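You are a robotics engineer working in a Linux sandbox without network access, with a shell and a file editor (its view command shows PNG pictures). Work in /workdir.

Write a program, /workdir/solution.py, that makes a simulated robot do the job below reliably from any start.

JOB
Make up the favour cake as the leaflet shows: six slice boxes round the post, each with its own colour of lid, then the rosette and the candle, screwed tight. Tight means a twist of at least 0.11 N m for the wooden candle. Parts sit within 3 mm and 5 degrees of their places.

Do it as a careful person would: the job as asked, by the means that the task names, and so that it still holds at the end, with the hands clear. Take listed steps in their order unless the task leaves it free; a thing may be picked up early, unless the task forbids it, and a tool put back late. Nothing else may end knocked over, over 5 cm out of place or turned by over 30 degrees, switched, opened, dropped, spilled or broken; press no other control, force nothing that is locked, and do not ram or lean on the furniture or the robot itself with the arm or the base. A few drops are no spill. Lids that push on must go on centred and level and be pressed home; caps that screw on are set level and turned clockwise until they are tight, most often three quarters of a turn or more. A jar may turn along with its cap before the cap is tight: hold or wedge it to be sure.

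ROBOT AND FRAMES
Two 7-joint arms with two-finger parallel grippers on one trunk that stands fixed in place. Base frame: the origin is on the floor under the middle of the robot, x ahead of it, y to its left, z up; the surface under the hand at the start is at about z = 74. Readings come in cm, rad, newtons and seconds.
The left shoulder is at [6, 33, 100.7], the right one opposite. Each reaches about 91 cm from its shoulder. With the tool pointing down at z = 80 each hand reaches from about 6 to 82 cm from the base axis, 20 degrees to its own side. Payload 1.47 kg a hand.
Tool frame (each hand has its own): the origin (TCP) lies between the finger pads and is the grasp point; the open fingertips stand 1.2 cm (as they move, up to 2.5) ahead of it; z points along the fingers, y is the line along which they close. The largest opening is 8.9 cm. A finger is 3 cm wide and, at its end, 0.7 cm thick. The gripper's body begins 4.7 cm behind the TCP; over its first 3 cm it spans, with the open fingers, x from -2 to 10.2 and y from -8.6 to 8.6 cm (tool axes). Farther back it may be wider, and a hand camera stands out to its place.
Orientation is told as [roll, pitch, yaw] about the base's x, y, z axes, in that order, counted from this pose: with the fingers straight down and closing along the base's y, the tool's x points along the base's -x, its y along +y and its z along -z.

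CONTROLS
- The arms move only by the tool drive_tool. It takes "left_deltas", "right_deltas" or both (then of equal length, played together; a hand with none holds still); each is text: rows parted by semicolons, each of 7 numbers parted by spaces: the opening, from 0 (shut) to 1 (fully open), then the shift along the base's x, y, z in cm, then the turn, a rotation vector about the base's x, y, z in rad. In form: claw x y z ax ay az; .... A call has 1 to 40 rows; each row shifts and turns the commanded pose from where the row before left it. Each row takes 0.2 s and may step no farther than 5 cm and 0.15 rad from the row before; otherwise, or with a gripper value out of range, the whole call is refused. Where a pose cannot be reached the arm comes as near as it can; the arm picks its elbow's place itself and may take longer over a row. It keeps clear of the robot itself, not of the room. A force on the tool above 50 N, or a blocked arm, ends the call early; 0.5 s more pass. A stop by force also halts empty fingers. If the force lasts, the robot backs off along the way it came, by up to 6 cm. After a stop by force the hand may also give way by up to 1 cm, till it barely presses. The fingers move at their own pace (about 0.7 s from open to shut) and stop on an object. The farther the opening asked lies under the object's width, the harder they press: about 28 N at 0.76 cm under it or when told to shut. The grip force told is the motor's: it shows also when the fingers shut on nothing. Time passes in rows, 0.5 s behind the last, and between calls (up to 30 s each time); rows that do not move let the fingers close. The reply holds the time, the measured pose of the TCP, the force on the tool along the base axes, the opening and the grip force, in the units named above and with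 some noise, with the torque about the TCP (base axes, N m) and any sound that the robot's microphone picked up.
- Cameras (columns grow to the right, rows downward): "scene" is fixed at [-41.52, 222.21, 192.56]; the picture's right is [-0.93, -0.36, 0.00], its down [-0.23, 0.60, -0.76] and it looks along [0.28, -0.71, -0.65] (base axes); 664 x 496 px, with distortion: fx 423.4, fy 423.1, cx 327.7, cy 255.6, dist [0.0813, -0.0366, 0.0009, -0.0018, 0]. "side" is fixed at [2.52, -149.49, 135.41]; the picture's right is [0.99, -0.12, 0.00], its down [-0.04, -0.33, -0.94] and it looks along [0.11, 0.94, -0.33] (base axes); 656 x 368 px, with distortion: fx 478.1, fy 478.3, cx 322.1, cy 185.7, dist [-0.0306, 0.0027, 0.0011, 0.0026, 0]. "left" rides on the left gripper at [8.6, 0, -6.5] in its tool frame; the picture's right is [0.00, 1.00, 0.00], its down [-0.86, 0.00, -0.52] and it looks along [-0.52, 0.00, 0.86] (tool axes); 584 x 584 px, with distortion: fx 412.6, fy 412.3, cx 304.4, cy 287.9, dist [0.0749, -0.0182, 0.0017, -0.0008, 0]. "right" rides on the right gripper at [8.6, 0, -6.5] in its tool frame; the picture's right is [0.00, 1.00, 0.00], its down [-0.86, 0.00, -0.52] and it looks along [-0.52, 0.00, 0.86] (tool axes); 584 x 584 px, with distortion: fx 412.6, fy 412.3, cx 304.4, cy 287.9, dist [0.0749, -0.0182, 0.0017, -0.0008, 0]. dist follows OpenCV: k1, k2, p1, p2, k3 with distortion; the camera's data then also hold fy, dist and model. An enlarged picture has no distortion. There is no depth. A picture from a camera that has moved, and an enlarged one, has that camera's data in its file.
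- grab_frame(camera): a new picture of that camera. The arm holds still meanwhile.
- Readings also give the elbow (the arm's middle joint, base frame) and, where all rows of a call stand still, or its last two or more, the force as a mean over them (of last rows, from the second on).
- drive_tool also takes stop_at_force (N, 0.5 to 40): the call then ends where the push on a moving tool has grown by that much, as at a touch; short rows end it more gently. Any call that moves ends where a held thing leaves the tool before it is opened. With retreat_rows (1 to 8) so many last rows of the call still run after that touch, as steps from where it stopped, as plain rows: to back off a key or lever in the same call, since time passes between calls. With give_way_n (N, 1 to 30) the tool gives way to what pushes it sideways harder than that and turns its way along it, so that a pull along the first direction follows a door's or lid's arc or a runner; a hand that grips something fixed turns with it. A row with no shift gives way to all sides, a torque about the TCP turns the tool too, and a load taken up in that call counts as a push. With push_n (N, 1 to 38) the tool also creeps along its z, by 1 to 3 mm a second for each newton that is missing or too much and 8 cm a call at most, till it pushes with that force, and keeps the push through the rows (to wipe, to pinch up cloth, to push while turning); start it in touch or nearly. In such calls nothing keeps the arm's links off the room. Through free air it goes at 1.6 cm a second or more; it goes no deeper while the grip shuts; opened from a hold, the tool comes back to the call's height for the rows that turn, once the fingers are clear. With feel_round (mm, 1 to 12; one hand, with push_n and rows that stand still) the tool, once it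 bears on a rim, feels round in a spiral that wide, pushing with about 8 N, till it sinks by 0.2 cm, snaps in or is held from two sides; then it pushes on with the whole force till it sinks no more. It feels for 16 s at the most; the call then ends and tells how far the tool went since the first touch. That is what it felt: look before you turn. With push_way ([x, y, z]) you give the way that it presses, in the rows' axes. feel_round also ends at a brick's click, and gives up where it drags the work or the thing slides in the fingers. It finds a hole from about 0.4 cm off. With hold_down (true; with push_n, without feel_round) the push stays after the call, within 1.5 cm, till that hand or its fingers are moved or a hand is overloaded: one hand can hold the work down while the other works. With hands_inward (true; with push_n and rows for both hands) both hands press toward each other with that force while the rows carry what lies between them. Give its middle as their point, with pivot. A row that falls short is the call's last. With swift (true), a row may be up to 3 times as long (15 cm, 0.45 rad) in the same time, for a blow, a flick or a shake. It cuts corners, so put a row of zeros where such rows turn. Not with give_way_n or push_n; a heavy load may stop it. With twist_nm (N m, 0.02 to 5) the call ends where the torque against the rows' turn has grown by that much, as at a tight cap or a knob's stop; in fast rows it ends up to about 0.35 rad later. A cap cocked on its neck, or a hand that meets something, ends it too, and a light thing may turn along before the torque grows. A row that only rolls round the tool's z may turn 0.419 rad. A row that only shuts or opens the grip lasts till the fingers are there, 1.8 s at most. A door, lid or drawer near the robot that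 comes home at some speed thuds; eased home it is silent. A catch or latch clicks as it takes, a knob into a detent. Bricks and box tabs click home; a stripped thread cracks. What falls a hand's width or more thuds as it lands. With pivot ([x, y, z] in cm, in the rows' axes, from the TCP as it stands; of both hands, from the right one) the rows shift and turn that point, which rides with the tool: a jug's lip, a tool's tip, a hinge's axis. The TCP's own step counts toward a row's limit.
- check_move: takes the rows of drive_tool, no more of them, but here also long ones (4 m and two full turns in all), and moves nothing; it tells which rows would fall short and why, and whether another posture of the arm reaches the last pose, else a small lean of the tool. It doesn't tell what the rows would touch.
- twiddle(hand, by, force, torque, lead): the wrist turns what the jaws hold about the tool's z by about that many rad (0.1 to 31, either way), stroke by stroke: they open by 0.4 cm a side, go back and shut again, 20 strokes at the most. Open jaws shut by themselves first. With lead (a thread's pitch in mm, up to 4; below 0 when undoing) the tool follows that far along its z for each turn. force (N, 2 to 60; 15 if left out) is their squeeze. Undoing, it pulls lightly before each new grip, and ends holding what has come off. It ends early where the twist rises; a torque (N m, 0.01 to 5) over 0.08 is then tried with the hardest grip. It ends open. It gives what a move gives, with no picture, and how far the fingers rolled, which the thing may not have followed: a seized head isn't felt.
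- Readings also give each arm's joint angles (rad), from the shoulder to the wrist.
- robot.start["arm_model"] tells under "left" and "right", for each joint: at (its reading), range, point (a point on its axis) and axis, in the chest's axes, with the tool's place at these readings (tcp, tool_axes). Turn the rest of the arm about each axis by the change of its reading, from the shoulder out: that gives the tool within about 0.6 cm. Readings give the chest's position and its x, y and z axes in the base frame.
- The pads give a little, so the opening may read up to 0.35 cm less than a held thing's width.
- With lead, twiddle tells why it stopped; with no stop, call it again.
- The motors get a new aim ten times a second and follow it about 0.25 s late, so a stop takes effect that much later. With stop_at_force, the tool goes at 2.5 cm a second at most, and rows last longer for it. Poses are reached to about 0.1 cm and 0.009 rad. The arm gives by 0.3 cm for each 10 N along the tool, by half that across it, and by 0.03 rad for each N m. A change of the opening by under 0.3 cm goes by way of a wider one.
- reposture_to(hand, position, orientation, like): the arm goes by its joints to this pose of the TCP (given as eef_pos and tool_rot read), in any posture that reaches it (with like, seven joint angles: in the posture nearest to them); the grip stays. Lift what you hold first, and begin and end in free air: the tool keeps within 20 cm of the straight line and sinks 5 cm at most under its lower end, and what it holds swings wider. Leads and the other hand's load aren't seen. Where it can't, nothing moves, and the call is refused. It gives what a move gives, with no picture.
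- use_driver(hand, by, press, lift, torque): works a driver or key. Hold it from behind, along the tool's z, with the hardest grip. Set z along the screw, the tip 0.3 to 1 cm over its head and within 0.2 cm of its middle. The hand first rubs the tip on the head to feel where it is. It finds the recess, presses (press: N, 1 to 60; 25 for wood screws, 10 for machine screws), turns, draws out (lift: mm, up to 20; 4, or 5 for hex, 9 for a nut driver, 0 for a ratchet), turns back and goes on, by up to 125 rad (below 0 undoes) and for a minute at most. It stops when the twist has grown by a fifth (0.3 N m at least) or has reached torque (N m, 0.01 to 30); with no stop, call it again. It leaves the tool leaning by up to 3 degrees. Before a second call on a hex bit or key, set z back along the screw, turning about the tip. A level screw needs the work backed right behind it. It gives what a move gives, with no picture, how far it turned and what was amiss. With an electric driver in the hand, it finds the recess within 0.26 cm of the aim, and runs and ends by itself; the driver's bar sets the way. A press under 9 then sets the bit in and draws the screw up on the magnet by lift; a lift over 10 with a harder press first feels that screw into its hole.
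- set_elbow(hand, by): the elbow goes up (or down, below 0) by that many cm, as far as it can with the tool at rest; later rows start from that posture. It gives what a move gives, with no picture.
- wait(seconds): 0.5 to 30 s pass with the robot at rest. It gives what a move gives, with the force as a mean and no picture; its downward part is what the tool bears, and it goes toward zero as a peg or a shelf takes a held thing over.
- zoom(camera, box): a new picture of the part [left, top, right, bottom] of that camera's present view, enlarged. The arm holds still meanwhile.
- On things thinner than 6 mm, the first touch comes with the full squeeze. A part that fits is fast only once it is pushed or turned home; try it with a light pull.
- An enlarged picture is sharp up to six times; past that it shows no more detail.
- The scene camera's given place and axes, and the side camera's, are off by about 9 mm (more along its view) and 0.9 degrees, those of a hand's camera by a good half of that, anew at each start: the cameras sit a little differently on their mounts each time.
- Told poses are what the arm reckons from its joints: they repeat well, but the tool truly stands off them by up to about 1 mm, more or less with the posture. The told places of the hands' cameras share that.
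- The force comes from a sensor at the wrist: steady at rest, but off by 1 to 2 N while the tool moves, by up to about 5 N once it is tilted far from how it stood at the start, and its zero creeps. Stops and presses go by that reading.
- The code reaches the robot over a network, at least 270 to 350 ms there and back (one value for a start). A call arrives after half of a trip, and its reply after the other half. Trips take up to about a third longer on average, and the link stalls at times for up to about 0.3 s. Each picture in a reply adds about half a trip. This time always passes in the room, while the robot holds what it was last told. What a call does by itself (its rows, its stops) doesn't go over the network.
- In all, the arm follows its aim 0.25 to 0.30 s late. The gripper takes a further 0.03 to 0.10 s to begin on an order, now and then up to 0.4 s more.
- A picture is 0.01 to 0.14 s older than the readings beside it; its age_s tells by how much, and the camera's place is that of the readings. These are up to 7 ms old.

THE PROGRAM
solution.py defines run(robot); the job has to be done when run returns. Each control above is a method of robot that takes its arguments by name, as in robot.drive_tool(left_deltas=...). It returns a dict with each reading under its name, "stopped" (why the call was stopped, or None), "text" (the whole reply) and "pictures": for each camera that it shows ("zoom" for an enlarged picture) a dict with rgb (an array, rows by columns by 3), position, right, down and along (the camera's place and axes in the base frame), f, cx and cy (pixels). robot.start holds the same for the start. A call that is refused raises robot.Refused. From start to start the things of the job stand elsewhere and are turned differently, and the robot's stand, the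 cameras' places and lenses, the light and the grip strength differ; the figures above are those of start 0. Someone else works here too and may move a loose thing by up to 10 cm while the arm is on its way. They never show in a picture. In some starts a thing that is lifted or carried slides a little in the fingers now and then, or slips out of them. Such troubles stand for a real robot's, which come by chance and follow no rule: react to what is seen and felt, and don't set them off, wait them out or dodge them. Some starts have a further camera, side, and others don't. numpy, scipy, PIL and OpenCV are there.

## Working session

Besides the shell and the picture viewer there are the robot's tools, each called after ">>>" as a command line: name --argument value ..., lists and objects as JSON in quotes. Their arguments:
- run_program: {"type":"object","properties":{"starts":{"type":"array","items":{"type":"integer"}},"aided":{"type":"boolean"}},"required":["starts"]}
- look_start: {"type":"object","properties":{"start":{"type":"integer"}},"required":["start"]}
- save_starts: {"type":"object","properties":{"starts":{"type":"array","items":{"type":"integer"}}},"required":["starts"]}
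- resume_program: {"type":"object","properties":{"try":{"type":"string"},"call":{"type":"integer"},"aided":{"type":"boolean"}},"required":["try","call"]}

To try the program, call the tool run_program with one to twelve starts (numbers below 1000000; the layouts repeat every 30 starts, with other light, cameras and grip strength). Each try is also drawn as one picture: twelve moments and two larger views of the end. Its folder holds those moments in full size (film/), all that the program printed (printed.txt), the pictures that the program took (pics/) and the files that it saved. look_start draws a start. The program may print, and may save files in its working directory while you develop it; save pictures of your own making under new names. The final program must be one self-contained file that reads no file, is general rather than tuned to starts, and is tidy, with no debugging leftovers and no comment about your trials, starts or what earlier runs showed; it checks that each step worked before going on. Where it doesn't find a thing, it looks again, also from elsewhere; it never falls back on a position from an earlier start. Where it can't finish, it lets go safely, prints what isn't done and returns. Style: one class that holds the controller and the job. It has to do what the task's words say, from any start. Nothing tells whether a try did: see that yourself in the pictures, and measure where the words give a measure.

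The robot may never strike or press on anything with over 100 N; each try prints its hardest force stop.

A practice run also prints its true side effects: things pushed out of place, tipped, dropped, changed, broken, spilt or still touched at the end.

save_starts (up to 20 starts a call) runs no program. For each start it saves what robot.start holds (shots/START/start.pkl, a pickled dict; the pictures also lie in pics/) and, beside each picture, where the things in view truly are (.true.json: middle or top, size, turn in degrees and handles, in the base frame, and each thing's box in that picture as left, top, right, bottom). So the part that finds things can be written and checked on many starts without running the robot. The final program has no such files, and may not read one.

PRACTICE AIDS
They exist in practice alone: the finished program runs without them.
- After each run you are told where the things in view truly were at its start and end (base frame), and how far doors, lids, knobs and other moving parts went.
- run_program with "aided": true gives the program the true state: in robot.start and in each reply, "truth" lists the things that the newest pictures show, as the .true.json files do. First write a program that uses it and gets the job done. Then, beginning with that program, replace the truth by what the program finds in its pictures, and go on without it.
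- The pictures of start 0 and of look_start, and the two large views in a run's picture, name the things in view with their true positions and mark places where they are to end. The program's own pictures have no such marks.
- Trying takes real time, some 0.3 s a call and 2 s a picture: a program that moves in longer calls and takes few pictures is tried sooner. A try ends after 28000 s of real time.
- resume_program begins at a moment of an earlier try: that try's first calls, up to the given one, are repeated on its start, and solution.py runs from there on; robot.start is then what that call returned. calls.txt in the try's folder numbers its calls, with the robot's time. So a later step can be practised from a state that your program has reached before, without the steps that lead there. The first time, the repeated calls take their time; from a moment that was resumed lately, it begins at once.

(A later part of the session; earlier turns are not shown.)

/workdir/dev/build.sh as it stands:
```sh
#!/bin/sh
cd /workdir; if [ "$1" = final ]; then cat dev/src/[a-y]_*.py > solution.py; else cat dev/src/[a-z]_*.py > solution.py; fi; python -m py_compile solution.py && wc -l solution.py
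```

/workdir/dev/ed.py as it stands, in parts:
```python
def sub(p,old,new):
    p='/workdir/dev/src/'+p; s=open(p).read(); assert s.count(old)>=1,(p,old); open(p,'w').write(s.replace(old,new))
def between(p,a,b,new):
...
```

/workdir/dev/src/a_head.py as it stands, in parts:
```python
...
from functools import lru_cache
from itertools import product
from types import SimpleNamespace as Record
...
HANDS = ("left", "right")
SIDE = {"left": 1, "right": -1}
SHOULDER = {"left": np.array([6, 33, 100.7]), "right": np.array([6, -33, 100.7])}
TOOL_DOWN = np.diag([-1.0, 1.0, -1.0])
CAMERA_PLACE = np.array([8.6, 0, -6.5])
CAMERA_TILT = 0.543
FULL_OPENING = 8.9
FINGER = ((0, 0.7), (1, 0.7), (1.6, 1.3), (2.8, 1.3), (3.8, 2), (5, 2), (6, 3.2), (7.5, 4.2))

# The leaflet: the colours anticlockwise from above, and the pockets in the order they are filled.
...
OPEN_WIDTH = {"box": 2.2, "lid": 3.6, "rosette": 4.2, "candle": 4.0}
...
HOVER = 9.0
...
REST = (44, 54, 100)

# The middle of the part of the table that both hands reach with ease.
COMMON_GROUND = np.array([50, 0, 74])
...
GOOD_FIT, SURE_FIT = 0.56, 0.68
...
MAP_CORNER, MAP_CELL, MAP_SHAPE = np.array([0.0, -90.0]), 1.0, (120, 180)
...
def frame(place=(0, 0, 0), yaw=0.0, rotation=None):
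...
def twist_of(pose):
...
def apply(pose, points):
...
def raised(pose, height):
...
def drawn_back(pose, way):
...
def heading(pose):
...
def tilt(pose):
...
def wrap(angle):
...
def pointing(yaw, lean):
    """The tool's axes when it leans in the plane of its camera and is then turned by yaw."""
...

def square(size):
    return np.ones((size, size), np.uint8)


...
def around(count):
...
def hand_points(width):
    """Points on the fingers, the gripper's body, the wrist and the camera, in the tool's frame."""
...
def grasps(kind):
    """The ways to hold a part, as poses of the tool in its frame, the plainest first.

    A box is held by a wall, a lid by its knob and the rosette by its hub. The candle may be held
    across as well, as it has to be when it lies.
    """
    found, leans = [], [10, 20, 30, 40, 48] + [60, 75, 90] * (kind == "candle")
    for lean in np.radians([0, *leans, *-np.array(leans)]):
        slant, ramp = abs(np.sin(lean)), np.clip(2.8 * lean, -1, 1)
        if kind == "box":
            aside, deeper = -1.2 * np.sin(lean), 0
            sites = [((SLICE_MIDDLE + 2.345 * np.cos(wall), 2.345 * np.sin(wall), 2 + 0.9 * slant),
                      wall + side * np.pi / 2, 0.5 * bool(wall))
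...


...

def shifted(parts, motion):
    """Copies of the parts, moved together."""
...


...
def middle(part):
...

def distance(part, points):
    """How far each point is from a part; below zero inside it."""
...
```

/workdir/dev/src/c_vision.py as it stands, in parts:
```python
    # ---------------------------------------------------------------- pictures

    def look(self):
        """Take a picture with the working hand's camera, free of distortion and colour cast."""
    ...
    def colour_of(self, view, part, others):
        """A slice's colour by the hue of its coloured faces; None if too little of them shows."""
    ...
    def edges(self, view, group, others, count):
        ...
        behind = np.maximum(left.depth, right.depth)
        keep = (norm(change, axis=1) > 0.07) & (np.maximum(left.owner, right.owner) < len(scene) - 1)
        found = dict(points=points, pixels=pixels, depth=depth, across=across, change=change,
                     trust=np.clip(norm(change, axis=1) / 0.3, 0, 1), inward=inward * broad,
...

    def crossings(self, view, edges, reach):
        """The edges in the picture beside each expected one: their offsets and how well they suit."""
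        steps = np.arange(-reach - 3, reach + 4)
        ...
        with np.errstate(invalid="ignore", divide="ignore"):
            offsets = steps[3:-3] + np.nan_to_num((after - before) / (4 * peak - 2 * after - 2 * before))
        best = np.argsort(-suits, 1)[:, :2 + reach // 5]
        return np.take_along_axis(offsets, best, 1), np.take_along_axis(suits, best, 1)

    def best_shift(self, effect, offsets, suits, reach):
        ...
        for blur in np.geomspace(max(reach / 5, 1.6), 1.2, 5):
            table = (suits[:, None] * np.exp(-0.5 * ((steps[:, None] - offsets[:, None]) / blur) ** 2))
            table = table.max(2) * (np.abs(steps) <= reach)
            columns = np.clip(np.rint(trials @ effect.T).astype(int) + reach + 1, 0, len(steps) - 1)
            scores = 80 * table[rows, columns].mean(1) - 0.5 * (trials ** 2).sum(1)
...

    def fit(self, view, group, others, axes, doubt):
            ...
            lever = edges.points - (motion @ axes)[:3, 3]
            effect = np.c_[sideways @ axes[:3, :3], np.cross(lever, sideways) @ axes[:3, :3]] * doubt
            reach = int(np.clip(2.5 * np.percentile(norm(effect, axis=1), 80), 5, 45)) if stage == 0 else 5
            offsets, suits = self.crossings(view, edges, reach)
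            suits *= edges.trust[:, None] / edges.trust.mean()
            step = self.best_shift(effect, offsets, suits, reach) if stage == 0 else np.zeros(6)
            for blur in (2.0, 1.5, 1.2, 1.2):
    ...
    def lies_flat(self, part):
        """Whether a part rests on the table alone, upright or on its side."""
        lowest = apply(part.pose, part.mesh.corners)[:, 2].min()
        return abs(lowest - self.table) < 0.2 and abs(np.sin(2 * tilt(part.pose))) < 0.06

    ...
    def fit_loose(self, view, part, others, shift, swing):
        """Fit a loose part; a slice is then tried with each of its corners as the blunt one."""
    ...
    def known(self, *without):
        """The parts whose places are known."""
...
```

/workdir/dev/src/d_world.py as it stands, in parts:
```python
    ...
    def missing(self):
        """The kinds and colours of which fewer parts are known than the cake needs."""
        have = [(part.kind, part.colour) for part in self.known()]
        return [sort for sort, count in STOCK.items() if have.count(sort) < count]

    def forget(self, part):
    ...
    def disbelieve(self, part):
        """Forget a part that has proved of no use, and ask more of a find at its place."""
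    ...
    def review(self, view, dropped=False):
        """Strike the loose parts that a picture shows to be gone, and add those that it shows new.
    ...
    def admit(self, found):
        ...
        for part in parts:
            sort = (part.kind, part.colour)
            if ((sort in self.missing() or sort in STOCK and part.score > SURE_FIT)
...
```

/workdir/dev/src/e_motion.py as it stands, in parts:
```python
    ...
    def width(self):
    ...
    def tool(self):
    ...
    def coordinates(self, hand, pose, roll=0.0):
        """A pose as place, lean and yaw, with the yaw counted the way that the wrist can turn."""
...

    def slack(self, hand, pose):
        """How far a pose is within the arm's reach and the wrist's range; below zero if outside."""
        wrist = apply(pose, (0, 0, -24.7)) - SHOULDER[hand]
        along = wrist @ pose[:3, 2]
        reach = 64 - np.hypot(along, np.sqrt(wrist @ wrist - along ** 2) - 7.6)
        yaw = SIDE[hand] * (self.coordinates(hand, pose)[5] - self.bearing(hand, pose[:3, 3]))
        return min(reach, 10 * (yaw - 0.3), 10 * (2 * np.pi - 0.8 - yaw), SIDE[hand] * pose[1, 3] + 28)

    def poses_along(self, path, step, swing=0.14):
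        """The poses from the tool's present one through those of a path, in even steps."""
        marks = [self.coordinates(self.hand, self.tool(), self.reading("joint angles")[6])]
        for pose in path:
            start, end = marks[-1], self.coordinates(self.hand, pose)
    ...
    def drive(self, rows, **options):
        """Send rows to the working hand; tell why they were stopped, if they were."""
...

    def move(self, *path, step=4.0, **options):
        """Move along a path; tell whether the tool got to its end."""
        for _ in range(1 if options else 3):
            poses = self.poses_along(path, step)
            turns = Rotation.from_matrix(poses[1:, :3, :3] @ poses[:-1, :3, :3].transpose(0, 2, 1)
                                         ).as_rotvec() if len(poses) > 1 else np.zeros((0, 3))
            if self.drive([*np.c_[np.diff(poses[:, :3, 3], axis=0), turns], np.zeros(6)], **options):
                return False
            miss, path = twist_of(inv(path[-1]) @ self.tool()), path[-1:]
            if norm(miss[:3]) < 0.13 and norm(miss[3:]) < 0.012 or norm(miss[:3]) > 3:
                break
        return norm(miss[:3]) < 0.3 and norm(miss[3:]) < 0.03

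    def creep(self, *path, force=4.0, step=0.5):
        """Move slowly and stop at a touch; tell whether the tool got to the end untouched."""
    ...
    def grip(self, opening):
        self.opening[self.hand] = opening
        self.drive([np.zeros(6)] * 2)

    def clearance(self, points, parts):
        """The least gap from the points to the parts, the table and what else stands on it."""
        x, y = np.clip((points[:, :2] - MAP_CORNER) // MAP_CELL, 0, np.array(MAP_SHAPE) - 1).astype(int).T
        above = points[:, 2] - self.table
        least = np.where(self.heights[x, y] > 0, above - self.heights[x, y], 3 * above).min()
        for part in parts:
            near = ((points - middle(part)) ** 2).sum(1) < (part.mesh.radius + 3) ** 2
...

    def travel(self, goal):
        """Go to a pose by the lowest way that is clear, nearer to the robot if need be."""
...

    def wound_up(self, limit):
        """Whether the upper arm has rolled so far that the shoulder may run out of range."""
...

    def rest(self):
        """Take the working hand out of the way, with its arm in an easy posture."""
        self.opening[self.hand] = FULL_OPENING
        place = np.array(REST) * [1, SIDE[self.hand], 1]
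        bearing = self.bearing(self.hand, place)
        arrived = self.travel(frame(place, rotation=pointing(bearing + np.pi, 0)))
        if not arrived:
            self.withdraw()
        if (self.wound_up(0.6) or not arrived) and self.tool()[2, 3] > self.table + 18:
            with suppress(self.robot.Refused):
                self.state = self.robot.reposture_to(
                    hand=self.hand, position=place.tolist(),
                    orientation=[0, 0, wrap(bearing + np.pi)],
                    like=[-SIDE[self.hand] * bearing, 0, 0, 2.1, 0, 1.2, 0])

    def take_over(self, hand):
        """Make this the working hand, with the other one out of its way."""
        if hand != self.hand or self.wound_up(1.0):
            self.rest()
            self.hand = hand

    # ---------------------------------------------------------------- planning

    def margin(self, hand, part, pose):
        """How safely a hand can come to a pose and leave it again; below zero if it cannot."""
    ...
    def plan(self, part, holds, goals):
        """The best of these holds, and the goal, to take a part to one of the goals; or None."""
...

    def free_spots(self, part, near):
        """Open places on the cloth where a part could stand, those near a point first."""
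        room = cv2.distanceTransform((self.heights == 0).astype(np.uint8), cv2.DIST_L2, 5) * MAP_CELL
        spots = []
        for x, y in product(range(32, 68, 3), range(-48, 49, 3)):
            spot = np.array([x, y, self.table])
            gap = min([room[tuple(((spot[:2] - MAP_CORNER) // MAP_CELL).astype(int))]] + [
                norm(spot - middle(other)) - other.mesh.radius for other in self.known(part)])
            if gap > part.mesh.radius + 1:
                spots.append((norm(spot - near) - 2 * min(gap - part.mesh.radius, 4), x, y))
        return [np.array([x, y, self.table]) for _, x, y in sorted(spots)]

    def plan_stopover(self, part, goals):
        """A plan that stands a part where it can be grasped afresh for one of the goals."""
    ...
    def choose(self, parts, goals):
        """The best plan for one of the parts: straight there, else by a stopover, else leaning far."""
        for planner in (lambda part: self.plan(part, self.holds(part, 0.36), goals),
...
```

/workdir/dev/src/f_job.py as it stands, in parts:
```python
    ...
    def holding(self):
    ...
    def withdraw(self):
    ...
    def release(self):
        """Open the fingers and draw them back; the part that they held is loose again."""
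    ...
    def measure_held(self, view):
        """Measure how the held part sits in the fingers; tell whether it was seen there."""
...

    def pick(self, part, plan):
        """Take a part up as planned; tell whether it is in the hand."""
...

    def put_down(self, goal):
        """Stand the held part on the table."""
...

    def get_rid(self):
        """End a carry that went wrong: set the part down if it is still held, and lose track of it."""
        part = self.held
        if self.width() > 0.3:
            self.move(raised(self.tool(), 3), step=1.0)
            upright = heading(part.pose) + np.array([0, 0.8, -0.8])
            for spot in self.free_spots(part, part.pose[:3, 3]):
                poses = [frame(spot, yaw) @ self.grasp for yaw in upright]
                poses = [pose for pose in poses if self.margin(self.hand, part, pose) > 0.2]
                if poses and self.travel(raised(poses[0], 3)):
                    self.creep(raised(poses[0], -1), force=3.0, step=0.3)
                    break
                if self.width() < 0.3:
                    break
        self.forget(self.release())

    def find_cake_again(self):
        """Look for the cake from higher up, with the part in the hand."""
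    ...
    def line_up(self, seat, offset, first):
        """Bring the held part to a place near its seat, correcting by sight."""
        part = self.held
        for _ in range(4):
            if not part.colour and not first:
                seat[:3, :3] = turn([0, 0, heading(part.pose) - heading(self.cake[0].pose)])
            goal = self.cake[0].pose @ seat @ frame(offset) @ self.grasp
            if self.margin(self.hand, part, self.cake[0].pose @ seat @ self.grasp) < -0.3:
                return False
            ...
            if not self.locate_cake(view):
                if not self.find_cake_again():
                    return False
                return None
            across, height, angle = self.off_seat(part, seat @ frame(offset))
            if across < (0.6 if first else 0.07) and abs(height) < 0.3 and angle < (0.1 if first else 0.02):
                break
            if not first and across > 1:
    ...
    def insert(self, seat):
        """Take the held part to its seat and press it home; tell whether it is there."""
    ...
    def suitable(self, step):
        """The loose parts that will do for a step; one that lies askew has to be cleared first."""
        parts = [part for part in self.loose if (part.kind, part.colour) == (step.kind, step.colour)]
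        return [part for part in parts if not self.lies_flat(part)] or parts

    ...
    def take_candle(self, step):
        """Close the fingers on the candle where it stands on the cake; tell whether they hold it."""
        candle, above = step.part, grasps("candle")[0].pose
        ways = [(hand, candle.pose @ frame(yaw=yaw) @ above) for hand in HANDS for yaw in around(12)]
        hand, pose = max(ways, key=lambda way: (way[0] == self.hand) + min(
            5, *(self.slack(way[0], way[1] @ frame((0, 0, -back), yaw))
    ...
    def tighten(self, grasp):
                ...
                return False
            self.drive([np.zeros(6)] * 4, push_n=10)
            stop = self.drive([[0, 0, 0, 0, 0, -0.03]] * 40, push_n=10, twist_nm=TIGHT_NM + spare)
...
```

```bash
cd /workdir; cat > /tmp/edit1.py <<'EOF'
import sys; sys.path.insert(0,'/workdir/dev')
from ed import sub, between

# ---- motion
between('e_motion.py','    def slack(','    def poses_along','''    def slack(self, hand, pose):
        """How far a pose is within the arm's range, with the forearm off the table; else below 0."""
        flange = apply(pose, (0, 0, -FLANGE))
        arm = flange - SHOULDER[hand]
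        along = arm @ pose[:3, 2]
        reach = ARM_LENGTH - np.hypot(along, np.sqrt(arm @ arm - along ** 2) - WRIST_OFFSET)
        headroom = flange[2] - WRIST_OFFSET * np.sin(tilt(pose)) - self.table - 11
        yaw = SIDE[hand] * (self.coordinates(hand, pose)[5] - self.bearing(hand, pose[:3, 3]))
        return min(reach, headroom, 10 * (yaw - 0.3), 10 * (2 * np.pi - 0.8 - yaw),
                   SIDE[hand] * pose[1, 3] + 28)

''')
sub('a_head.py','''TOOL_DOWN =''','''ARM_LENGTH, WRIST_OFFSET, FLANGE = 64.0, 7.6, 24.7
TOOL_DOWN =''')
sub('a_head.py','''[60, 75, 90] * (kind == "candle")''','''[60] * (kind == "candle")''')
sub('a_head.py','''    A box is held by a wall, a lid by its knob and the rosette by its hub. The candle may be held
    across as well, as it has to be when it lies.
''','''    A box is held by a wall, a lid by its knob and the rosette by its hub.
''')
between('e_motion.py','    def move(','    def creep','''    def move(self, *path, step=4.0, **options):
        """Move along a path; tell whether the tool got to its end."""
        for _ in range(1 if options else 3):
            poses = self.poses_along(path, step)
            rows = [np.r_[end[:3, 3] - start[:3, 3], twist_of(end @ inv(start))[3:]]
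                    for start, end in zip(poses, poses[1:])]
            if self.drive(rows + [STILL], **options):
                return False
            miss, path = twist_of(inv(path[-1]) @ self.tool()), path[-1:]
            if norm(miss[:3]) < 0.13 and norm(miss[3:]) < 0.012 or norm(miss[:3]) > 3:
                break
        return norm(miss[:3]) < 0.3 and norm(miss[3:]) < 0.03

''')
sub('a_head.py','''FULL_OPENING = 8.9
''','''FULL_OPENING = 8.9
STILL = np.zeros(6)
''')
sub('e_motion.py','[np.zeros(6)] * 2','[STILL] * 2')
sub('f_job.py','[np.zeros(6)] * 2','[STILL] * 2')
sub('f_job.py','[np.zeros(6)] * 4','[STILL] * 4')
sub('e_motion.py','''        x, y = np.clip((points[:, :2] - MAP_CORNER) // MAP_CELL, 0, np.array(MAP_SHAPE) - 1).astype(int).T
        above = points[:, 2] - self.table
        least = np.where(self.heights[x, y] > 0, above - self.heights[x, y], 3 * above).min()
''','''        above, heights = points[:, 2] - self.table, self.heights[cell_of(points)]
        least = np.where(heights > 0, above - heights, 3 * above).min()
''')
sub('a_head.py','''def square(size):''','''def cell_of(points):
    """Where points lie on the map of the table, as its index."""
    cells = (points[..., :2] - MAP_CORNER) // MAP_CELL
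    return tuple(np.clip(cells, 0, np.array(MAP_SHAPE) - 1).astype(int).T)


def square(size):''')
between('e_motion.py','    def travel(','    def wound_up','''    def route(self, goal):
        """The lowest clear path to a pose, nearer to the robot if need be; None if there is none."""
        start, parts = self.tool(), self.known(self.held)
        points = np.r_[hand_points(round(self.width(), 1)),
                       hand_points(round(self.opening[self.hand] or self.width(), 1))]
        if self.held:
            points = np.r_[points, apply(inv(self.grasp), self.held.mesh.points)]
        least_slack = min(0, self.slack(self.hand, start)) - 1
        widest, best = 0.25, None
        for rise, back in DETOURS:
            level = min(start[2, 3], goal[2, 3]) + rise
            ends = [raised(pose, max(0, level - pose[2, 3])) for pose in (start, goal)]
            if min(self.slack(self.hand, pose) for pose in ends) < least_slack:
                continue
            inner = [frame((-np.clip(pose[0, 3] - 40, 0, back), 0, 0)) @ pose for pose in ends]
            path = [ends[0], *inner, ends[1]]
            poses = self.poses_along(path, 1.5, 0.12)
            poses = poses[np.argmax(poses[:, 2, 3] > ends[0][2, 3] - 0.05):]
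            swept = points @ poses[:, :3, :3].transpose(0, 2, 1) + poses[:, None, :3, 3]
            gap = self.clearance(swept.reshape(-1, 3), parts)
            if gap > widest + 0.05:
                widest, best = gap, path + [goal]
                if gap > 1.5:
                    break
        return best

    def travel(self, *goals):
        """Go to the first of these poses to which there is a clear way; tell whether that worked."""
        path = next(filter(None, map(self.route, goals)), None)
        return path is not None and self.move(*path, step=3.0 if self.held else 4.5)

''')
sub('a_head.py','''# The middle of the part of the table''','''# How far a path may rise and draw in towards the robot to pass what is in its way, least first.
DETOURS = sorted(product(range(30), (0, 10, 20)), key=lambda way: way[0] + 0.7 * way[1])

# The middle of the part of the table''')
between('e_motion.py','    def rest(','    # ------','''    def rest(self):
        """Take the working hand out of the way, in an easy posture; tell whether it is there."""
        self.opening[self.hand] = FULL_OPENING
        place = np.array(REST) * [1, SIDE[self.hand], 1]
        bearing = self.bearing(self.hand, place)
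        arrived = self.travel(frame(place, rotation=pointing(bearing + np.pi, 0)))
        if not arrived:
            self.move(raised(self.tool(), max(0, self.table + 22 - self.tool()[2, 3])), step=2.0)
        if (self.wound_up(0.6) or not arrived) and self.tool()[2, 3] > self.table + 18:
            with suppress(self.robot.Refused):
                self.state = self.robot.reposture_to(
                    hand=self.hand, position=place.tolist(),
                    orientation=[0, 0, wrap(bearing + np.pi)],
                    like=[-SIDE[self.hand] * bearing, 0, 0, 2.1, 0, 1.2, 0])
        return norm(self.tool()[:3, 3] - place) < 8

    def take_over(self, hand):
        """Make this the working hand, with the other one out of its way."""
        if hand != self.hand or self.wound_up(1.0):
            if not any(self.rest() for _ in range(3)):
                raise RuntimeError(f"the {self.hand} arm cannot get out of the way")
            self.hand = hand

''')
between('e_motion.py','    def free_spots(','    def plan_stopover','''    def free_spots(self, part, near):
        """Open places on the cloth where a part could stand, those near a point first."""
        room = MAP_CELL * cv2.distanceTransform(np.uint8(self.heights == 0), cv2.DIST_L2, 5)
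        spots = []
        for x, y in product(range(32, 68, 3), range(-48, 49, 3)):
            spot = np.array([x, y, self.table])
            gaps = [norm(spot - middle(other)) - other.mesh.radius for other in self.known(part)]
            gap = min(room[cell_of(spot)], *gaps) - part.mesh.radius
            if gap > 1:
                spots.append((norm(spot - near) - 2 * min(gap, 4), x, y))
        return [np.array([x, y, self.table]) for _, x, y in sorted(spots)]

''')
sub('e_motion.py','"""The best plan for one of the parts: straight there, else by a stopover, else leaning far."""','"""The best plan for one of the parts: direct, else by a stopover, else leaning far."""')

# ---- job
between('f_job.py','    def pick(','    def put_down','''    def close_in(self, part, plan):
        """Hover at a part and measure it; give the pose to grasp it, if it is still as planned."""
        self.take_over(plan.hand)
        self.opening[self.hand] = OPEN_WIDTH[part.kind]
        planned, colour = part.pose @ plan.grasp, part.colour
        if not self.travel(drawn_back(planned, HOVER), drawn_back(planned, 5)):
            self.failed.append((self.hand, planned))
            return None
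        view, others = self.look(), self.known(part)
        fit = self.fit_loose(view, part, others, 0.3, 0.06)
        if fit.score < GOOD_FIT:
            self.disbelieve(part)
            self.review(view)
            return None
        part.pose, part.score = fit.motion @ part.pose, 1.0
        part.colour = self.colour_of(view, part, others) or colour
        self.review(view)
        pose = part.pose @ plan.grasp
        as_planned = part.colour == colour and norm(pose - planned) < 1.5
        return pose if as_planned and self.margin(self.hand, part, pose) > -0.15 else None

    def pick(self, part, plan):
        """Take a part up as planned; tell whether it is in the hand."""
        pose = self.close_in(part, plan)
        if pose is None:
            return False
        if self.move(drawn_back(pose, 5), step=2.0) and self.creep(pose):
            self.grip(0)
            self.forget(part)
            self.held, self.grasp = part, plan.grasp
            lifted = self.holding() and self.move(raised(pose, 2.5), step=1.0)
            if lifted and self.measure_held(self.look()):
                return True
            self.creep(pose)
            self.release()
        else:
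            self.failed.append((self.hand, pose))
            self.withdraw()
        self.forget(part)
        self.review(self.look())
        return False

''')
between('f_job.py','    def get_rid(','    def find_cake_again','''    def get_rid(self):
        """End a carry that went wrong: set the part down if it is still held, and forget it."""
        part = self.held
        if self.width() > 0.3:
            self.move(raised(self.tool(), 3), step=1.0)
            poses = [frame(spot, heading(part.pose) + yaw) @ self.grasp
                     for spot in self.free_spots(part, part.pose[:3, 3]) for yaw in (0, 0.8, -0.8)]
            poses = (pose for pose in poses if self.margin(self.hand, part, pose) > 0.2)
            self.travel(*(raised(pose, 3) for pose in islice(poses, 30)))
        if self.width() > 0.3:
            self.creep(raised(self.tool(), self.table - 1 - underside(part)), force=3.0, step=0.3)
        self.forget(self.release())

''')
sub('a_head.py','from itertools import product','from itertools import islice, product')
sub('a_head.py','''def distance(part, points):''','''def underside(part):
    return apply(part.pose, part.mesh.corners)[:, 2].min()


def distance(part, points):''')
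sub('c_vision.py','''        lowest = apply(part.pose, part.mesh.corners)[:, 2].min()
        return abs(lowest - self.table) < 0.2 and''','''        return abs(underside(part) - self.table) < 0.2 and''')
sub('f_job.py','''            if across < (0.6 if first else 0.07) and abs(height) < 0.3 and angle < (0.1 if first else 0.02):
''','''            if across < most_across and abs(height) < 0.3 and angle < most_angle:
''')
sub('f_job.py','''        """Bring the held part to a place near its seat, correcting by sight."""
        part = self.held
''','''        """Bring the held part to a place near its seat, correcting by sight.

        Tell whether that worked, or give None if the cake has shifted and it has to begin anew.
        """
        part = self.held
        most_across, most_angle = (0.6, 0.1) if first else (0.07, 0.02)
''')
sub('f_job.py','''                if not self.find_cake_again():
                    return False
                return None
''','''                return None if self.find_cake_again() else False
''')
sub('f_job.py','''        parts = [part for part in self.loose if (part.kind, part.colour) == (step.kind, step.colour)]
''','''        parts = [part for part in self.loose if sort_of(part) == sort_of(step)]
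''')
sub('a_head.py','''def shifted(parts, motion):''','''def sort_of(thing):
    return thing.kind, thing.colour


def shifted(parts, motion):''')
sub('d_world.py','have = [(part.kind, part.colour) for part in self.known()]','have = [sort_of(part) for part in self.known()]')
sub('d_world.py','sort = (part.kind, part.colour)','sort = sort_of(part)')
sub('f_job.py','"""Close the fingers on the candle where it stands on the cake; tell whether they hold it."""','"""Close the fingers on the candle that stands on the cake; tell whether they hold it."""')
sub('f_job.py','''        ways = [(hand, candle.pose @ frame(yaw=yaw) @ above) for hand in HANDS for yaw in around(12)]
''','''        ways = product(HANDS, [candle.pose @ frame(yaw=yaw) @ above for yaw in around(12)])
''')

# ---- vision
sub('c_vision.py','''        keep = (norm(change, axis=1) > 0.07) & (np.maximum(left.owner, right.owner) < len(scene) - 1)
''','''        at_finger = np.maximum(left.owner, right.owner) == len(scene) - 1
        keep = (norm(change, axis=1) > 0.07) & ~at_finger
''')
sub('c_vision.py','"""The edges in the picture beside each expected one: their offsets and how well they suit."""','"""The picture\'s edges beside each expected one: their offsets and how well they suit."""')
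sub('c_vision.py','''            offsets = steps[3:-3] + np.nan_to_num((after - before) / (4 * peak - 2 * after - 2 * before))
''','''            offsets = steps[3:-3] + np.nan_to_num((after - before) / (2 * peak - after - before) / 2)
''')
sub('c_vision.py','''            table = (suits[:, None] * np.exp(-0.5 * ((steps[:, None] - offsets[:, None]) / blur) ** 2))
            table = table.max(2) * (np.abs(steps) <= reach)
''','''            near = np.exp(-0.5 * ((steps[:, None] - offsets[:, None]) / blur) ** 2)
            table = (suits[:, None] * near).max(2) * (np.abs(steps) <= reach)
''')
sub('c_vision.py','''            effect = np.c_[sideways @ axes[:3, :3], np.cross(lever, sideways) @ axes[:3, :3]] * doubt
            reach = int(np.clip(2.5 * np.percentile(norm(effect, axis=1), 80), 5, 45)) if stage == 0 else 5
''','''            effect = np.c_[sideways @ axes[:3, :3], np.cross(lever, sideways) @ axes[:3, :3]]
            effect *= doubt
            spread = np.percentile(norm(effect, axis=1), 80) if stage == 0 else 0
            reach = int(np.clip(2.5 * spread, 5, 45))
''')
EOF
python /tmp/edit1.py && sh dev/build.sh final && awk 'length>100{print FILENAME": "FNR": "$0}' dev/src/[a-f]_*.py | cut -c1-170; for f in dev/src/[a-f]_*.py; do echo "== $f"; tail -c 120 $f | cat -A | tail -3; done
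```

```text
1555 solution.py
dev/src/c_vision.py: 202:             offsets = steps[3:-3] + np.nan_to_num((after - before) / (2 * peak - after - before) / 2)
dev/src/e_motion.py: 25:         """How far a pose is within the arm's range, with the forearm off the table; else below 0."""
dev/src/e_motion.py: 95:         """The lowest clear path to a pose, nearer to the robot if need be; None if there is none."""
dev/src/e_motion.py: 121:         """Go to the first of these poses to which there is a clear way; tell whether that worked."""
== dev/src/a_head.py
    return np.min(gaps, 0)$
$
$
== dev/src/b_init.py
        self.false_leads = []$
        self.tight = False$
$
== dev/src/c_vision.py
      and (self.lies_flat(part)$
                     or any(distance(other, points).min() < gap for other in others)))$
$
== dev/src/d_world.py
                return pose$
        return None$
$
== dev/src/e_motion.py
                return min(plans, key=lambda plan: plan.cost)$
        return None$
$
== dev/src/f_job.py
$
def run(robot):$
    CakeMaker(robot).run()$
```

```bash
cd /workdir; cat > /tmp/edit2.py <<'EOF'
import sys; sys.path.insert(0,'/workdir/dev')
from ed import sub, between
sub('c_vision.py','''            offsets = steps[3:-3] + np.nan_to_num((after - before) / (2 * peak - after - before) / 2)
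        best =''','''            between = np.nan_to_num((after - before) / (2 * peak - after - before) / 2)
        offsets = steps[3:-3] + between
        best =''')
sub('e_motion.py',"""How far a pose is within the arm's range, with the forearm off the table; else below 0.""","""How far a pose is within the arm's range, forearm off the table; below zero if not.""")
sub('e_motion.py',"The lowest clear path to a pose, nearer to the robot if need be; None if there is none.","The lowest clear path to a pose, nearer to the robot if need be; or None.")
sub('e_motion.py',"Go to the first of these poses to which there is a clear way; tell whether that worked.","Go to the first of these poses that has a clear path; tell whether that worked.")
sub('f_job.py','''        if not self.travel(drawn_back(planned, HOVER), drawn_back(planned, 5)):
''','''        hovers = [drawn_back(planned, way) for way in (HOVER, 5)]
        if not self.travel(*(pose for pose in hovers if self.slack(self.hand, pose) >= 0)):
''')
EOF
python /tmp/edit2.py && sh dev/build.sh final && awk 'length>100{print FILENAME": "FNR": "$0}' dev/src/[a-f]_*.py | cut -c1-170
cat > dev/unused.py <<'EOF'
import ast,re,collections
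s=open('/workdir/solution.py').read(); t=ast.parse(s)
names=collections.Counter(re.findall(r'[A-Za-z_]\w*',s))
for n in ast.walk(t):
    if isinstance(n,(ast.FunctionDef,ast.ClassDef)) and names[n.name]<2: print('unused def',n.name)
    if isinstance(n,ast.alias) and names[n.asname or n.name]<2: print('unused import',n.name)
for n in t.body:
    if isinstance(n,ast.Assign):
        for x in ast.walk(n.targets[0]):
            if isinstance(x,ast.Name) and names[x.id]<2: print('unused const',x.id)
import builtins
glob={x.id for n in t.body if isinstance(n,ast.Assign) for x in ast.walk(n.targets[0]) if isinstance(x,ast.Name)}|{n.name for n in t.body if isinstance(n,(ast.FunctionDef,ast.ClassDef))}|{a.asname or a.name for n in t.body if isinstance(n,(ast.Import,ast.ImportFrom)) for a in n.names}|set(dir(builtins))
tops=[n for n in t.body if isinstance(n,ast.FunctionDef)]+[m for n in t.body if isinstance(n,ast.ClassDef) for m in n.body if isinstance(m,ast.FunctionDef)]
for f in tops:
    st={x.id for x in ast.walk(f) if isinstance(x,ast.Name) and isinstance(x.ctx,ast.Store)}|{x.arg for x in ast.walk(f) if isinstance(x,ast.arg)}|{x.name for x in ast.walk(f) if isinstance(x,(ast.FunctionDef,ast.ExceptHandler)) and x is not f}
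    ld={x.id for x in ast.walk(f) if isinstance(x,ast.Name) and isinstance(x.ctx,ast.Load)}
    if st-ld-{'_','self'}: print('unused local',f.name,st-ld-{'_','self'})
    if ld-st-glob: print('UNDEFINED',f.name,ld-st-glob)
meth={m.name for m in tops}; attrs={x.attr for x in ast.walk(t) if isinstance(x,ast.Attribute) and isinstance(x.value,ast.Name) and x.value.id=='self' and isinstance(x.ctx,ast.Store)}
print('unknown attrs',{x.attr for x in ast.walk(t) if isinstance(x,ast.Attribute) and isinstance(x.value,ast.Name) and x.value.id=='self'}-meth-attrs)
EOF
python dev/unused.py; cat dev/tally.py; cat dev/resume.sh
```

```text
1557 solution.py
unused def __init__
unknown attrs set()
import sys,re,glob
for d in sorted(glob.glob('/workdir/runs/%s_*'%sys.argv[1])):
    t=open(d+'/log.txt').read().split('\n'); print('==',d.split('/')[-1],open(d+'/printed.txt').read().strip()[-300:].replace('\n',' | '))
    for l in t:
        if re.search(r'-> False|SETTLE .* False|SEARCH|GET_RID|STOPOVER|FIND_CAKE|out of reach|sound|hear|left the tool|leaves',l) or 'STOP' in l and 'by as much as was asked' not in l and 'torque grew' not in l: print('  ',l[:int(sys.argv[2]) if len(sys.argv)>2 else 150])
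#!/bin/sh
# usage: resume.sh RUNDIR SNAPINDEX
cd /workdir; sh dev/build.sh; python - "$1" "$2" <<'PY'
import sys,pickle,base64
n,name,d=pickle.load(open('runs/%s/log.pkl'%sys.argv[1],'rb'))['snaps'][int(sys.argv[2])]
open('solution.py','a').write('\nRESUME=(%d,%r)\n'%(n,base64.b64encode(d).decode())); print('resume at call',n,name)
PY
```

```bash
cd /workdir; cp -r dev/src dev/src_v26; sh dev/build.sh; tail -3 solution.py | cut -c1-80
```

```text
1665 solution.py
    except Exception: traceback.print_exc(file=__import__('sys').stdout)
    finally:
        pickle.dump(dict(log=j.log,snaps=j.snaps,heights=j.heights,free=j.free),
```

>>> run_program --starts '[33,34,35]'

```text
start 33: the program ran to its end; ended at 792 s after 334 calls; force stops 0; side effects: none; picture: runs/031_start33/film.png
truly, at the start (base frame, cm): cake board middle [39.4, 1.2, 78.0], turned -64.0 degrees; pink slice box middle [63.6, -25.2, 76.2], turned -99.0 degrees; pink slice lid middle [64.4, 12.0, 75.6], turned -20.0 degrees; cream slice box middle [47.8, -36.6, 76.2], turned 179.0 degrees; cream slice lid middle [42.6, 33.0, 75.6], turned -42.0 degrees; brown slice box middle [70.7, 32.7, 76.2], turned 60.0 degrees; brown slice lid middle [58.7, 38.4, 75.6], turned 21.0 degrees; pink slice box middle [61.0, -42.4, 76.2], turned 76.0 degrees; pink slice lid middle [76.1, -32.6, 75.6], turned 42.0 degrees; cream slice box middle [61.3, -13.4, 76.2], turned -20.0 degrees; cream slice lid middle [39.2, -21.1, 75.6], turned -73.0 degrees; brown slice box middle [42.2, 50.7, 76.2], turned -95.0 degrees; brown slice lid middle [53.8, 24.3, 75.6], turned -176.0 degrees; gold rosette middle [72.0, -0.3, 74.7], turned 94.0 degrees; wooden candle middle [61.8, -1.7, 77.3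], turned -79.0 degrees
truly, at the end (base frame, cm): cake board middle [39.4, 1.4, 78.0], turned -65.0 degrees; pink slice box middle [41.3, -2.9, 77.0], turned -66.0 degrees; pink slice lid middle [41.3, -2.9, 79.8], turned -66.0 degrees; cream slice box middle [34.6, 1.9, 77.0], turned 175.0 degrees; cream slice lid middle [44.1, 0.9, 79.8], turned -5.0 degrees; brown slice box middle [42.1, 5.3, 77.0], turned 54.0 degrees; brown slice lid middle [36.6, -2.5, 79.8], turned -125.0 degrees; pink slice box middle [37.4, 5.7, 77.0], turned 115.0 degrees; pink slice lid middle [37.4, 5.7, 79.8], turned 115.0 degrees; cream slice box middle [44.1, 0.9, 77.0], turned -5.0 degrees; cream slice lid middle [34.7, 1.9, 79.8], turned 175.0 degrees; brown slice box middle [36.6, -2.5, 77.0], turned -125.0 degrees; brown slice lid middle [42.1, 5.2, 79.8], turned 54.0 degrees; gold rosette middle [39.3, 1.4, 80.4], turned 72.0 degrees; wooden candle middle [39.4, 1.4, 84.4], turned -114.0 degrees
The cake is made up.
791.8 END cpu 62 [1, 2, 1, 1, 1, 1, 1, 1, 1, 1, 1, 1, 1, 2] [1, 1, 1, 1, 1, 1, 1, 1, 1, 1, 1, 1, 1, 1] True

start 34: the program ran to its end; ended at 963 s after 407 calls; force stops 0; side effects: none; picture: runs/031_start34/film.png
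truly, at the start (base frame, cm): cake board middle [67.6, 7.7, 78.0], turned -87.0 degrees; pink slice box middle [75.6, -28.3, 76.2], turned -174.0 degrees; pink slice lid middle [70.8, 26.6, 75.6], turned -12.0 degrees; cream slice box middle [62.6, -39.8, 76.2], turned -22.0 degrees; cream slice lid middle [50.1, 36.0, 75.6], turned 109.0 degrees; brown slice box middle [82.1, 39.8, 76.2], turned -45.0 degrees; brown slice lid middle [65.3, 40.5, 75.6], turned 90.0 degrees; pink slice box middle [44.1, -26.1, 76.2], turned -15.0 degrees; pink slice lid middle [86.1, -34.0, 75.6], turned 12.0 degrees; cream slice box middle [67.4, -11.2, 76.2], turned 56.0 degrees; cream slice lid middle [48.3, -11.3, 75.6], turned -6.0 degrees; brown slice box middle [61.4, 52.8, 76.2], turned 57.0 degrees; brown slice lid middle [49.4, 21.0, 75.6], turned 67.0 degrees; gold rosette middle [83.3, 8.2, 74.7], turned 89.0 degrees; wooden candle middle [81.1, -16.2, 77.3], turned -12.0 degrees
truly, at the end (base frame, cm): cake board middle [67.8, 7.9, 78.0], turned -89.0 degrees; pink slice box middle [67.8, 12.6, 77.0], turned 91.0 degrees; pink slice lid middle [67.9, 3.2, 79.8], turned -90.0 degrees; cream slice box middle [63.7, 10.2, 77.0], turned 150.0 degrees; cream slice lid middle [63.7, 10.3, 79.8], turned 150.0 degrees; brown slice box middle [63.7, 5.4, 77.0], turned -149.0 degrees; brown slice lid middle [63.7, 5.5, 79.8], turned -149.0 degrees; pink slice box middle [67.9, 3.1, 77.0], turned -90.0 degrees; pink slice lid middle [67.8, 12.6, 79.8], turned 90.0 degrees; cream slice box middle [71.9, 5.5, 77.0], turned -29.0 degrees; cream slice lid middle [71.9, 5.5, 79.8], turned -29.0 degrees; brown slice box middle [71.9, 10.3, 77.0], turned 31.0 degrees; brown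 slice lid middle [72.0, 10.3, 79.8], turned 31.0 degrees; gold rosette middle [67.8, 7.8, 80.4], turned 92.0 degrees; wooden candle middle [67.8, 7.9, 84.4], turned -25.0 degrees; number ten box middle [60.5, -73.5, 76.5], turned -82.0 degrees
The cake is made up.
963.1 END cpu 76 [2, 1, 1, 2, 1, 2, 1, 1, 1, 2, 1, 1, 2, 2] [1, 1, 1, 1, 1, 1, 1, 1, 1, 1, 1, 1, 1, 1] True

start 35: the program ran to its end; ended at 861 s after 363 calls; force stops 0; side effects: none; picture: runs/031_start35/film.png
truly, at the start (base frame, cm): cake board middle [61.4, -10.0, 78.0], turned -94.0 degrees; pink slice box middle [67.1, -29.2, 76.2], turned -154.0 degrees; pink slice lid middle [67.4, 23.8, 75.6], turned -2.0 degrees; cream slice box middle [48.2, -57.6, 76.2], turned 5.0 degrees; cream slice lid middle [59.0, 7.4, 75.6], turned -132.0 degrees; brown slice box middle [78.6, 24.3, 76.2], turned -114.0 degrees; brown slice lid middle [75.7, 39.0, 75.6], turned -76.0 degrees; pink slice box middle [36.6, -19.6, 76.2], turned -47.0 degrees; pink slice lid middle [64.1, -46.6, 75.6], turned -162.0 degrees; cream slice box middle [78.3, -46.1, 76.2], turned 28.0 degrees; cream slice lid middle [40.7, -37.0, 75.6], turned -128.0 degrees; brown slice box middle [50.1, 35.7, 76.2], turned 5.0 degrees; brown slice lid middle [43.9, -5.8, 75.6], turned 20.0 degrees; gold rosette middle [45.2, 9.0, 74.7], turned -66.0 degrees; wooden candle middle [68.3, -57.2, 77.3], turned -6.0 degrees
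truly, at the end (base frame, cm): cake board middle [61.3, -9.8, 78.0], turned -97.0 degrees; pink slice box middle [60.7, -14.5, 77.0], turned -97.0 degrees; pink slice lid middle [62.0, -5.1, 79.8], turned 83.0 degrees; cream slice box middle [65.1, -12.7, 77.0], turned -37.0 degrees; cream slice lid middle [65.1, -12.6, 79.8], turned -37.0 degrees; brown slice box middle [56.9, -11.7, 77.0], turned -157.0 degrees; brown slice lid middle [57.0, -11.7, 79.8], turned -157.0 degrees; pink slice box middle [61.9, -5.0, 77.0], turned 83.0 degrees; pink slice lid middle [60.8, -14.5, 79.8], turned -97.0 degrees; cream slice box middle [57.6, -7.0, 77.0], turned 143.0 degrees; cream slice lid middle [57.6, -6.9, 79.8], turned 143.0 degrees; brown slice box middle [65.7, -7.9, 77.0], turned 23.0 degrees; brown slice lid middle [65.7, -7.9, 79.8], turned 23.0 degrees; gold rosette middle [61.3, -9.8, 80.4], turned -65.0 degrees; wooden candle middle [61.3, -9.8, 84.4], turned -25.0 degrees
The cake is made up.
860.4 END cpu 68 [1, 1, 1, 1, 1, 1, 1, 2, 1, 1, 2, 1, 1, 2] [1, 1, 1, 1, 1, 1, 1, 1, 1, 1, 1, 1, 1, 1] True
```

```bash
cd /workdir; ls runs/031_start33; python dev/tally.py 031 130; grep -h "twist_nm\|TIGHTEN\|TWIDDLE" runs/031*/log.txt | cut -c1-210
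```

```text
calls.txt
film
film.png
log.pkl
log.txt
pics
printed.txt
solution.py
== 031_start33 The cake is made up. | 791.8 END cpu 62 [1, 2, 1, 1, 1, 1, 1, 1, 1, 1, 1, 1, 1, 2] [1, 1, 1, 1, 1, 1, 1, 1, 1, 1, 1, 1, 1, 1] True
    160.4 c70  PICK brown box left lean 0 cost 3.1 -> False cpu 0.4
== 031_start34 The cake is made up. | 963.1 END cpu 76 [2, 1, 1, 2, 1, 2, 1, 1, 1, 2, 1, 1, 2, 2] [1, 1, 1, 1, 1, 1, 1, 1, 1, 1, 1, 1, 1, 1] True
     97.5 c49  PLAN_STOPOVER [47.  3. 74.] cpu 0.8
     97.5 c49  PLAN_STOPOVER [ 65. -12.  74.] cpu 0.2
    246.6 c113 PLAN_STOPOVER [47.  3. 74.] cpu 1.0
    342.4 c161 PLAN_STOPOVER [41. 48. 74.] cpu 0.1
    522.5 c259 PLAN_STOPOVER [50.  0. 74.] cpu 2.2
    664.8 c334 PLAN_STOPOVER [65. 24. 74.] cpu 0.5
== 031_start35 The cake is made up. | 860.4 END cpu 68 [1, 1, 1, 1, 1, 1, 1, 2, 1, 1, 2, 1, 1, 2] [1, 1, 1, 1, 1, 1, 1, 1, 1, 1, 1, 1, 1, 1] True
    385.3 c192 drive r 14  [65.61, -6.8, 88.87] F [1.3, 0.6, 0.5] Tz 0.02 yaw -1.899 ff 22.8 w 0.0 q [0.1, 0.8, 0.5, -0.6] STOP stopp
    385.3 c192 INSERT -> False missing [] cpu 0.1
    389.1 c194 GET_RID -> None missing [('lid', 'brown')] cpu 0.0
    392.5 c196 SEARCH -> None missing [] cpu 4.3
    519.7 c261 drive r 18  [47.47, -23.07, 88.68] F [0.8, 0.0, 0.5] Tz 0.02 yaw -2.128 ff 22.8 w 0.0 q [0.0, -0.0, 0.2, -0.8] STOP st
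    519.7 c261 INSERT -> False missing [] cpu 0.1
    523.4 c263 GET_RID -> None missing [('lid', 'cream')] cpu 0.0
    526.2 c265 SEARCH -> None missing [] cpu 1.4
 644.2 c316 TWIDDLE {'hand': 'left', 'by': 12, 'force': 15, 'torque': 0.07, 'lead': 1.25} [39.35, 1.28, 85.87] [-0.003, 0.003, -0.843] None ['chest position: [0.01, 0.01, 100.7]', 'chest axes: [[1.0, 0.0, 0.0],
 692.7 c317 TWIDDLE {'hand': 'left', 'by': 12, 'force': 15, 'torque': 0.07, 'lead': 1.25} [39.27, 1.42, 85.66] [0.005, 0.0, -0.286] None ['chest position: [0.01, 0.01, 100.7]', 'chest axes: [[1.0, 0.0, 0.0], [0
 740.0 c318 TWIDDLE {'hand': 'left', 'by': 12, 'force': 15, 'torque': 0.07, 'lead': 1.25} [39.33, 1.51, 85.55] [0.007, -0.003, 0.27] None ['chest position: [0.01, 0.01, 100.7]', 'chest axes: [[1.0, 0.0, 0.0], [
 760.6 c319 TWIDDLE {'hand': 'left', 'by': 12, 'force': 15, 'torque': 0.07, 'lead': 1.25} [39.35, 1.5, 85.56] [-0.003, -0.009, 2.113] 'the twist at the wrist rose to the torque asked for' ['chest axes: [[1.0, 0
 774.2 c324 drive l 40 {'push_n': 10, 'twist_nm': 0.15} [39.22, 1.08, 85.54] F [-0.2, 0.7, 0.7] Tz -0.06 yaw 1.131 ff 27.8 w 2.0 q [0.1, 0.2, 0.7, -1.1] STOP stopped in row 21 (left hand): the torque grew by th
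 782.4 c329 drive l 40 {'push_n': 10, 'twist_nm': 0.15} [39.36, 1.18, 85.51] F [0.2, 0.3, 0.0] Tz -0.04 yaw 1.702 ff 28.2 w 2.0 q [0.1, 0.2, 0.6, -0.6] STOP stopped in row 3 (left hand): the torque grew by the 
 782.4 c329 TIGHTEN -> True missing [] cpu 0.0
 820.4 c388 TWIDDLE {'hand': 'left', 'by': 12, 'force': 15, 'torque': 0.07, 'lead': 1.25} [67.86, 7.69, 85.9] [-0.021, 0.009, 2.178] None ['chest position: [0.0, -0.01, 100.7]', 'chest axes: [[1.0, 0.0, 0.0], [
 869.0 c389 TWIDDLE {'hand': 'left', 'by': 12, 'force': 15, 'torque': 0.07, 'lead': 1.25} [67.85, 7.75, 85.72] [-0.021, 0.024, 2.752] None ['chest position: [0.0, -0.01, 100.7]', 'chest axes: [[1.0, 0.0, 0.0], 
 909.5 c390 TWIDDLE {'hand': 'left', 'by': 12, 'force': 15, 'torque': 0.07, 'lead': 1.25} [68.01, 7.8, 85.49] [-0.002, -0.031, 0.175] None ['chest position: [0.0, -0.01, 100.7]', 'chest axes: [[1.0, 0.0, 0.0], 
 931.5 c391 TWIDDLE {'hand': 'left', 'by': 12, 'force': 15, 'torque': 0.07, 'lead': 1.25} [67.98, 7.82, 85.48] [-0.014, -0.002, 1.859] 'the twist at the wrist rose to the torque asked for' ['chest axes: [[1.0, 
 943.9 c396 drive l 40 {'push_n': 10, 'twist_nm': 0.15} [67.77, 7.62, 85.56] F [-0.1, 0.6, 0.9] Tz -0.14 yaw 1.124 ff 28.1 w 2.01 q [0.2, 0.8, 0.4, -1.5] STOP stopped in row 19 (left hand): the torque grew by t
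 952.0 c401 drive l 40 {'push_n': 10, 'twist_nm': 0.15} [67.79, 7.63, 85.5] F [0.1, 0.5, 0.6] Tz -0.12 yaw 1.588 ff 27.9 w 1.95 q [0.2, 0.8, 0.3, -1.1] STOP stopped in row 3 (left hand): the torque grew by the 
 952.0 c401 TIGHTEN -> True missing [] cpu 0.0
 712.3 c345 TWIDDLE {'hand': 'right', 'by': 12, 'force': 15, 'torque': 0.07, 'lead': 1.25} [61.31, -9.96, 85.94] [0.007, 0.0, 0.513] None ['chest position: [0.0, 0.01, 100.7]', 'chest axes: [[1.0, 0.0, 0.0], [0
 759.5 c346 TWIDDLE {'hand': 'right', 'by': 12, 'force': 15, 'torque': 0.07, 'lead': 1.25} [61.33, -10.02, 85.64] [-0.006, -0.007, 1.079] None ['chest position: [0.0, 0.01, 100.7]', 'chest axes: [[1.0, 0.0, 0.0
 806.0 c347 TWIDDLE {'hand': 'right', 'by': 12, 'force': 15, 'torque': 0.07, 'lead': 1.25} [61.31, -9.82, 85.43] [-0.017, 0.002, 1.646] None ['chest position: [0.0, 0.01, 100.7]', 'chest axes: [[1.0, 0.0, 0.0],
 828.2 c348 TWIDDLE {'hand': 'right', 'by': 12, 'force': 15, 'torque': 0.07, 'lead': 1.25} [61.27, -9.86, 85.42] [0.007, 0.021, -2.785] 'the twist at the wrist rose to the torque asked for' ['chest axes: [[1.0,
 842.5 c353 drive r 40 {'push_n': 10, 'twist_nm': 0.15} [61.3, -9.81, 85.44] F [0.4, -0.8, 0.8] Tz -0.03 yaw 2.475 ff 28.1 w 2.01 q [0.4, 0.5, -0.0, 1.0] STOP stopped in row 21 (right hand): the torque grew by 
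 850.8 c358 drive r 40 {'push_n': 10, 'twist_nm': 0.15} [61.27, -9.73, 85.48] F [0.0, -0.6, 0.7] Tz -0.07 yaw 3.035 ff 27.9 w 2.01 q [0.4, 0.5, 0.1, 0.5] STOP stopped in row 3 (right hand): the torque grew by t
 850.8 c358 TIGHTEN -> True missing [] cpu 0.0
```

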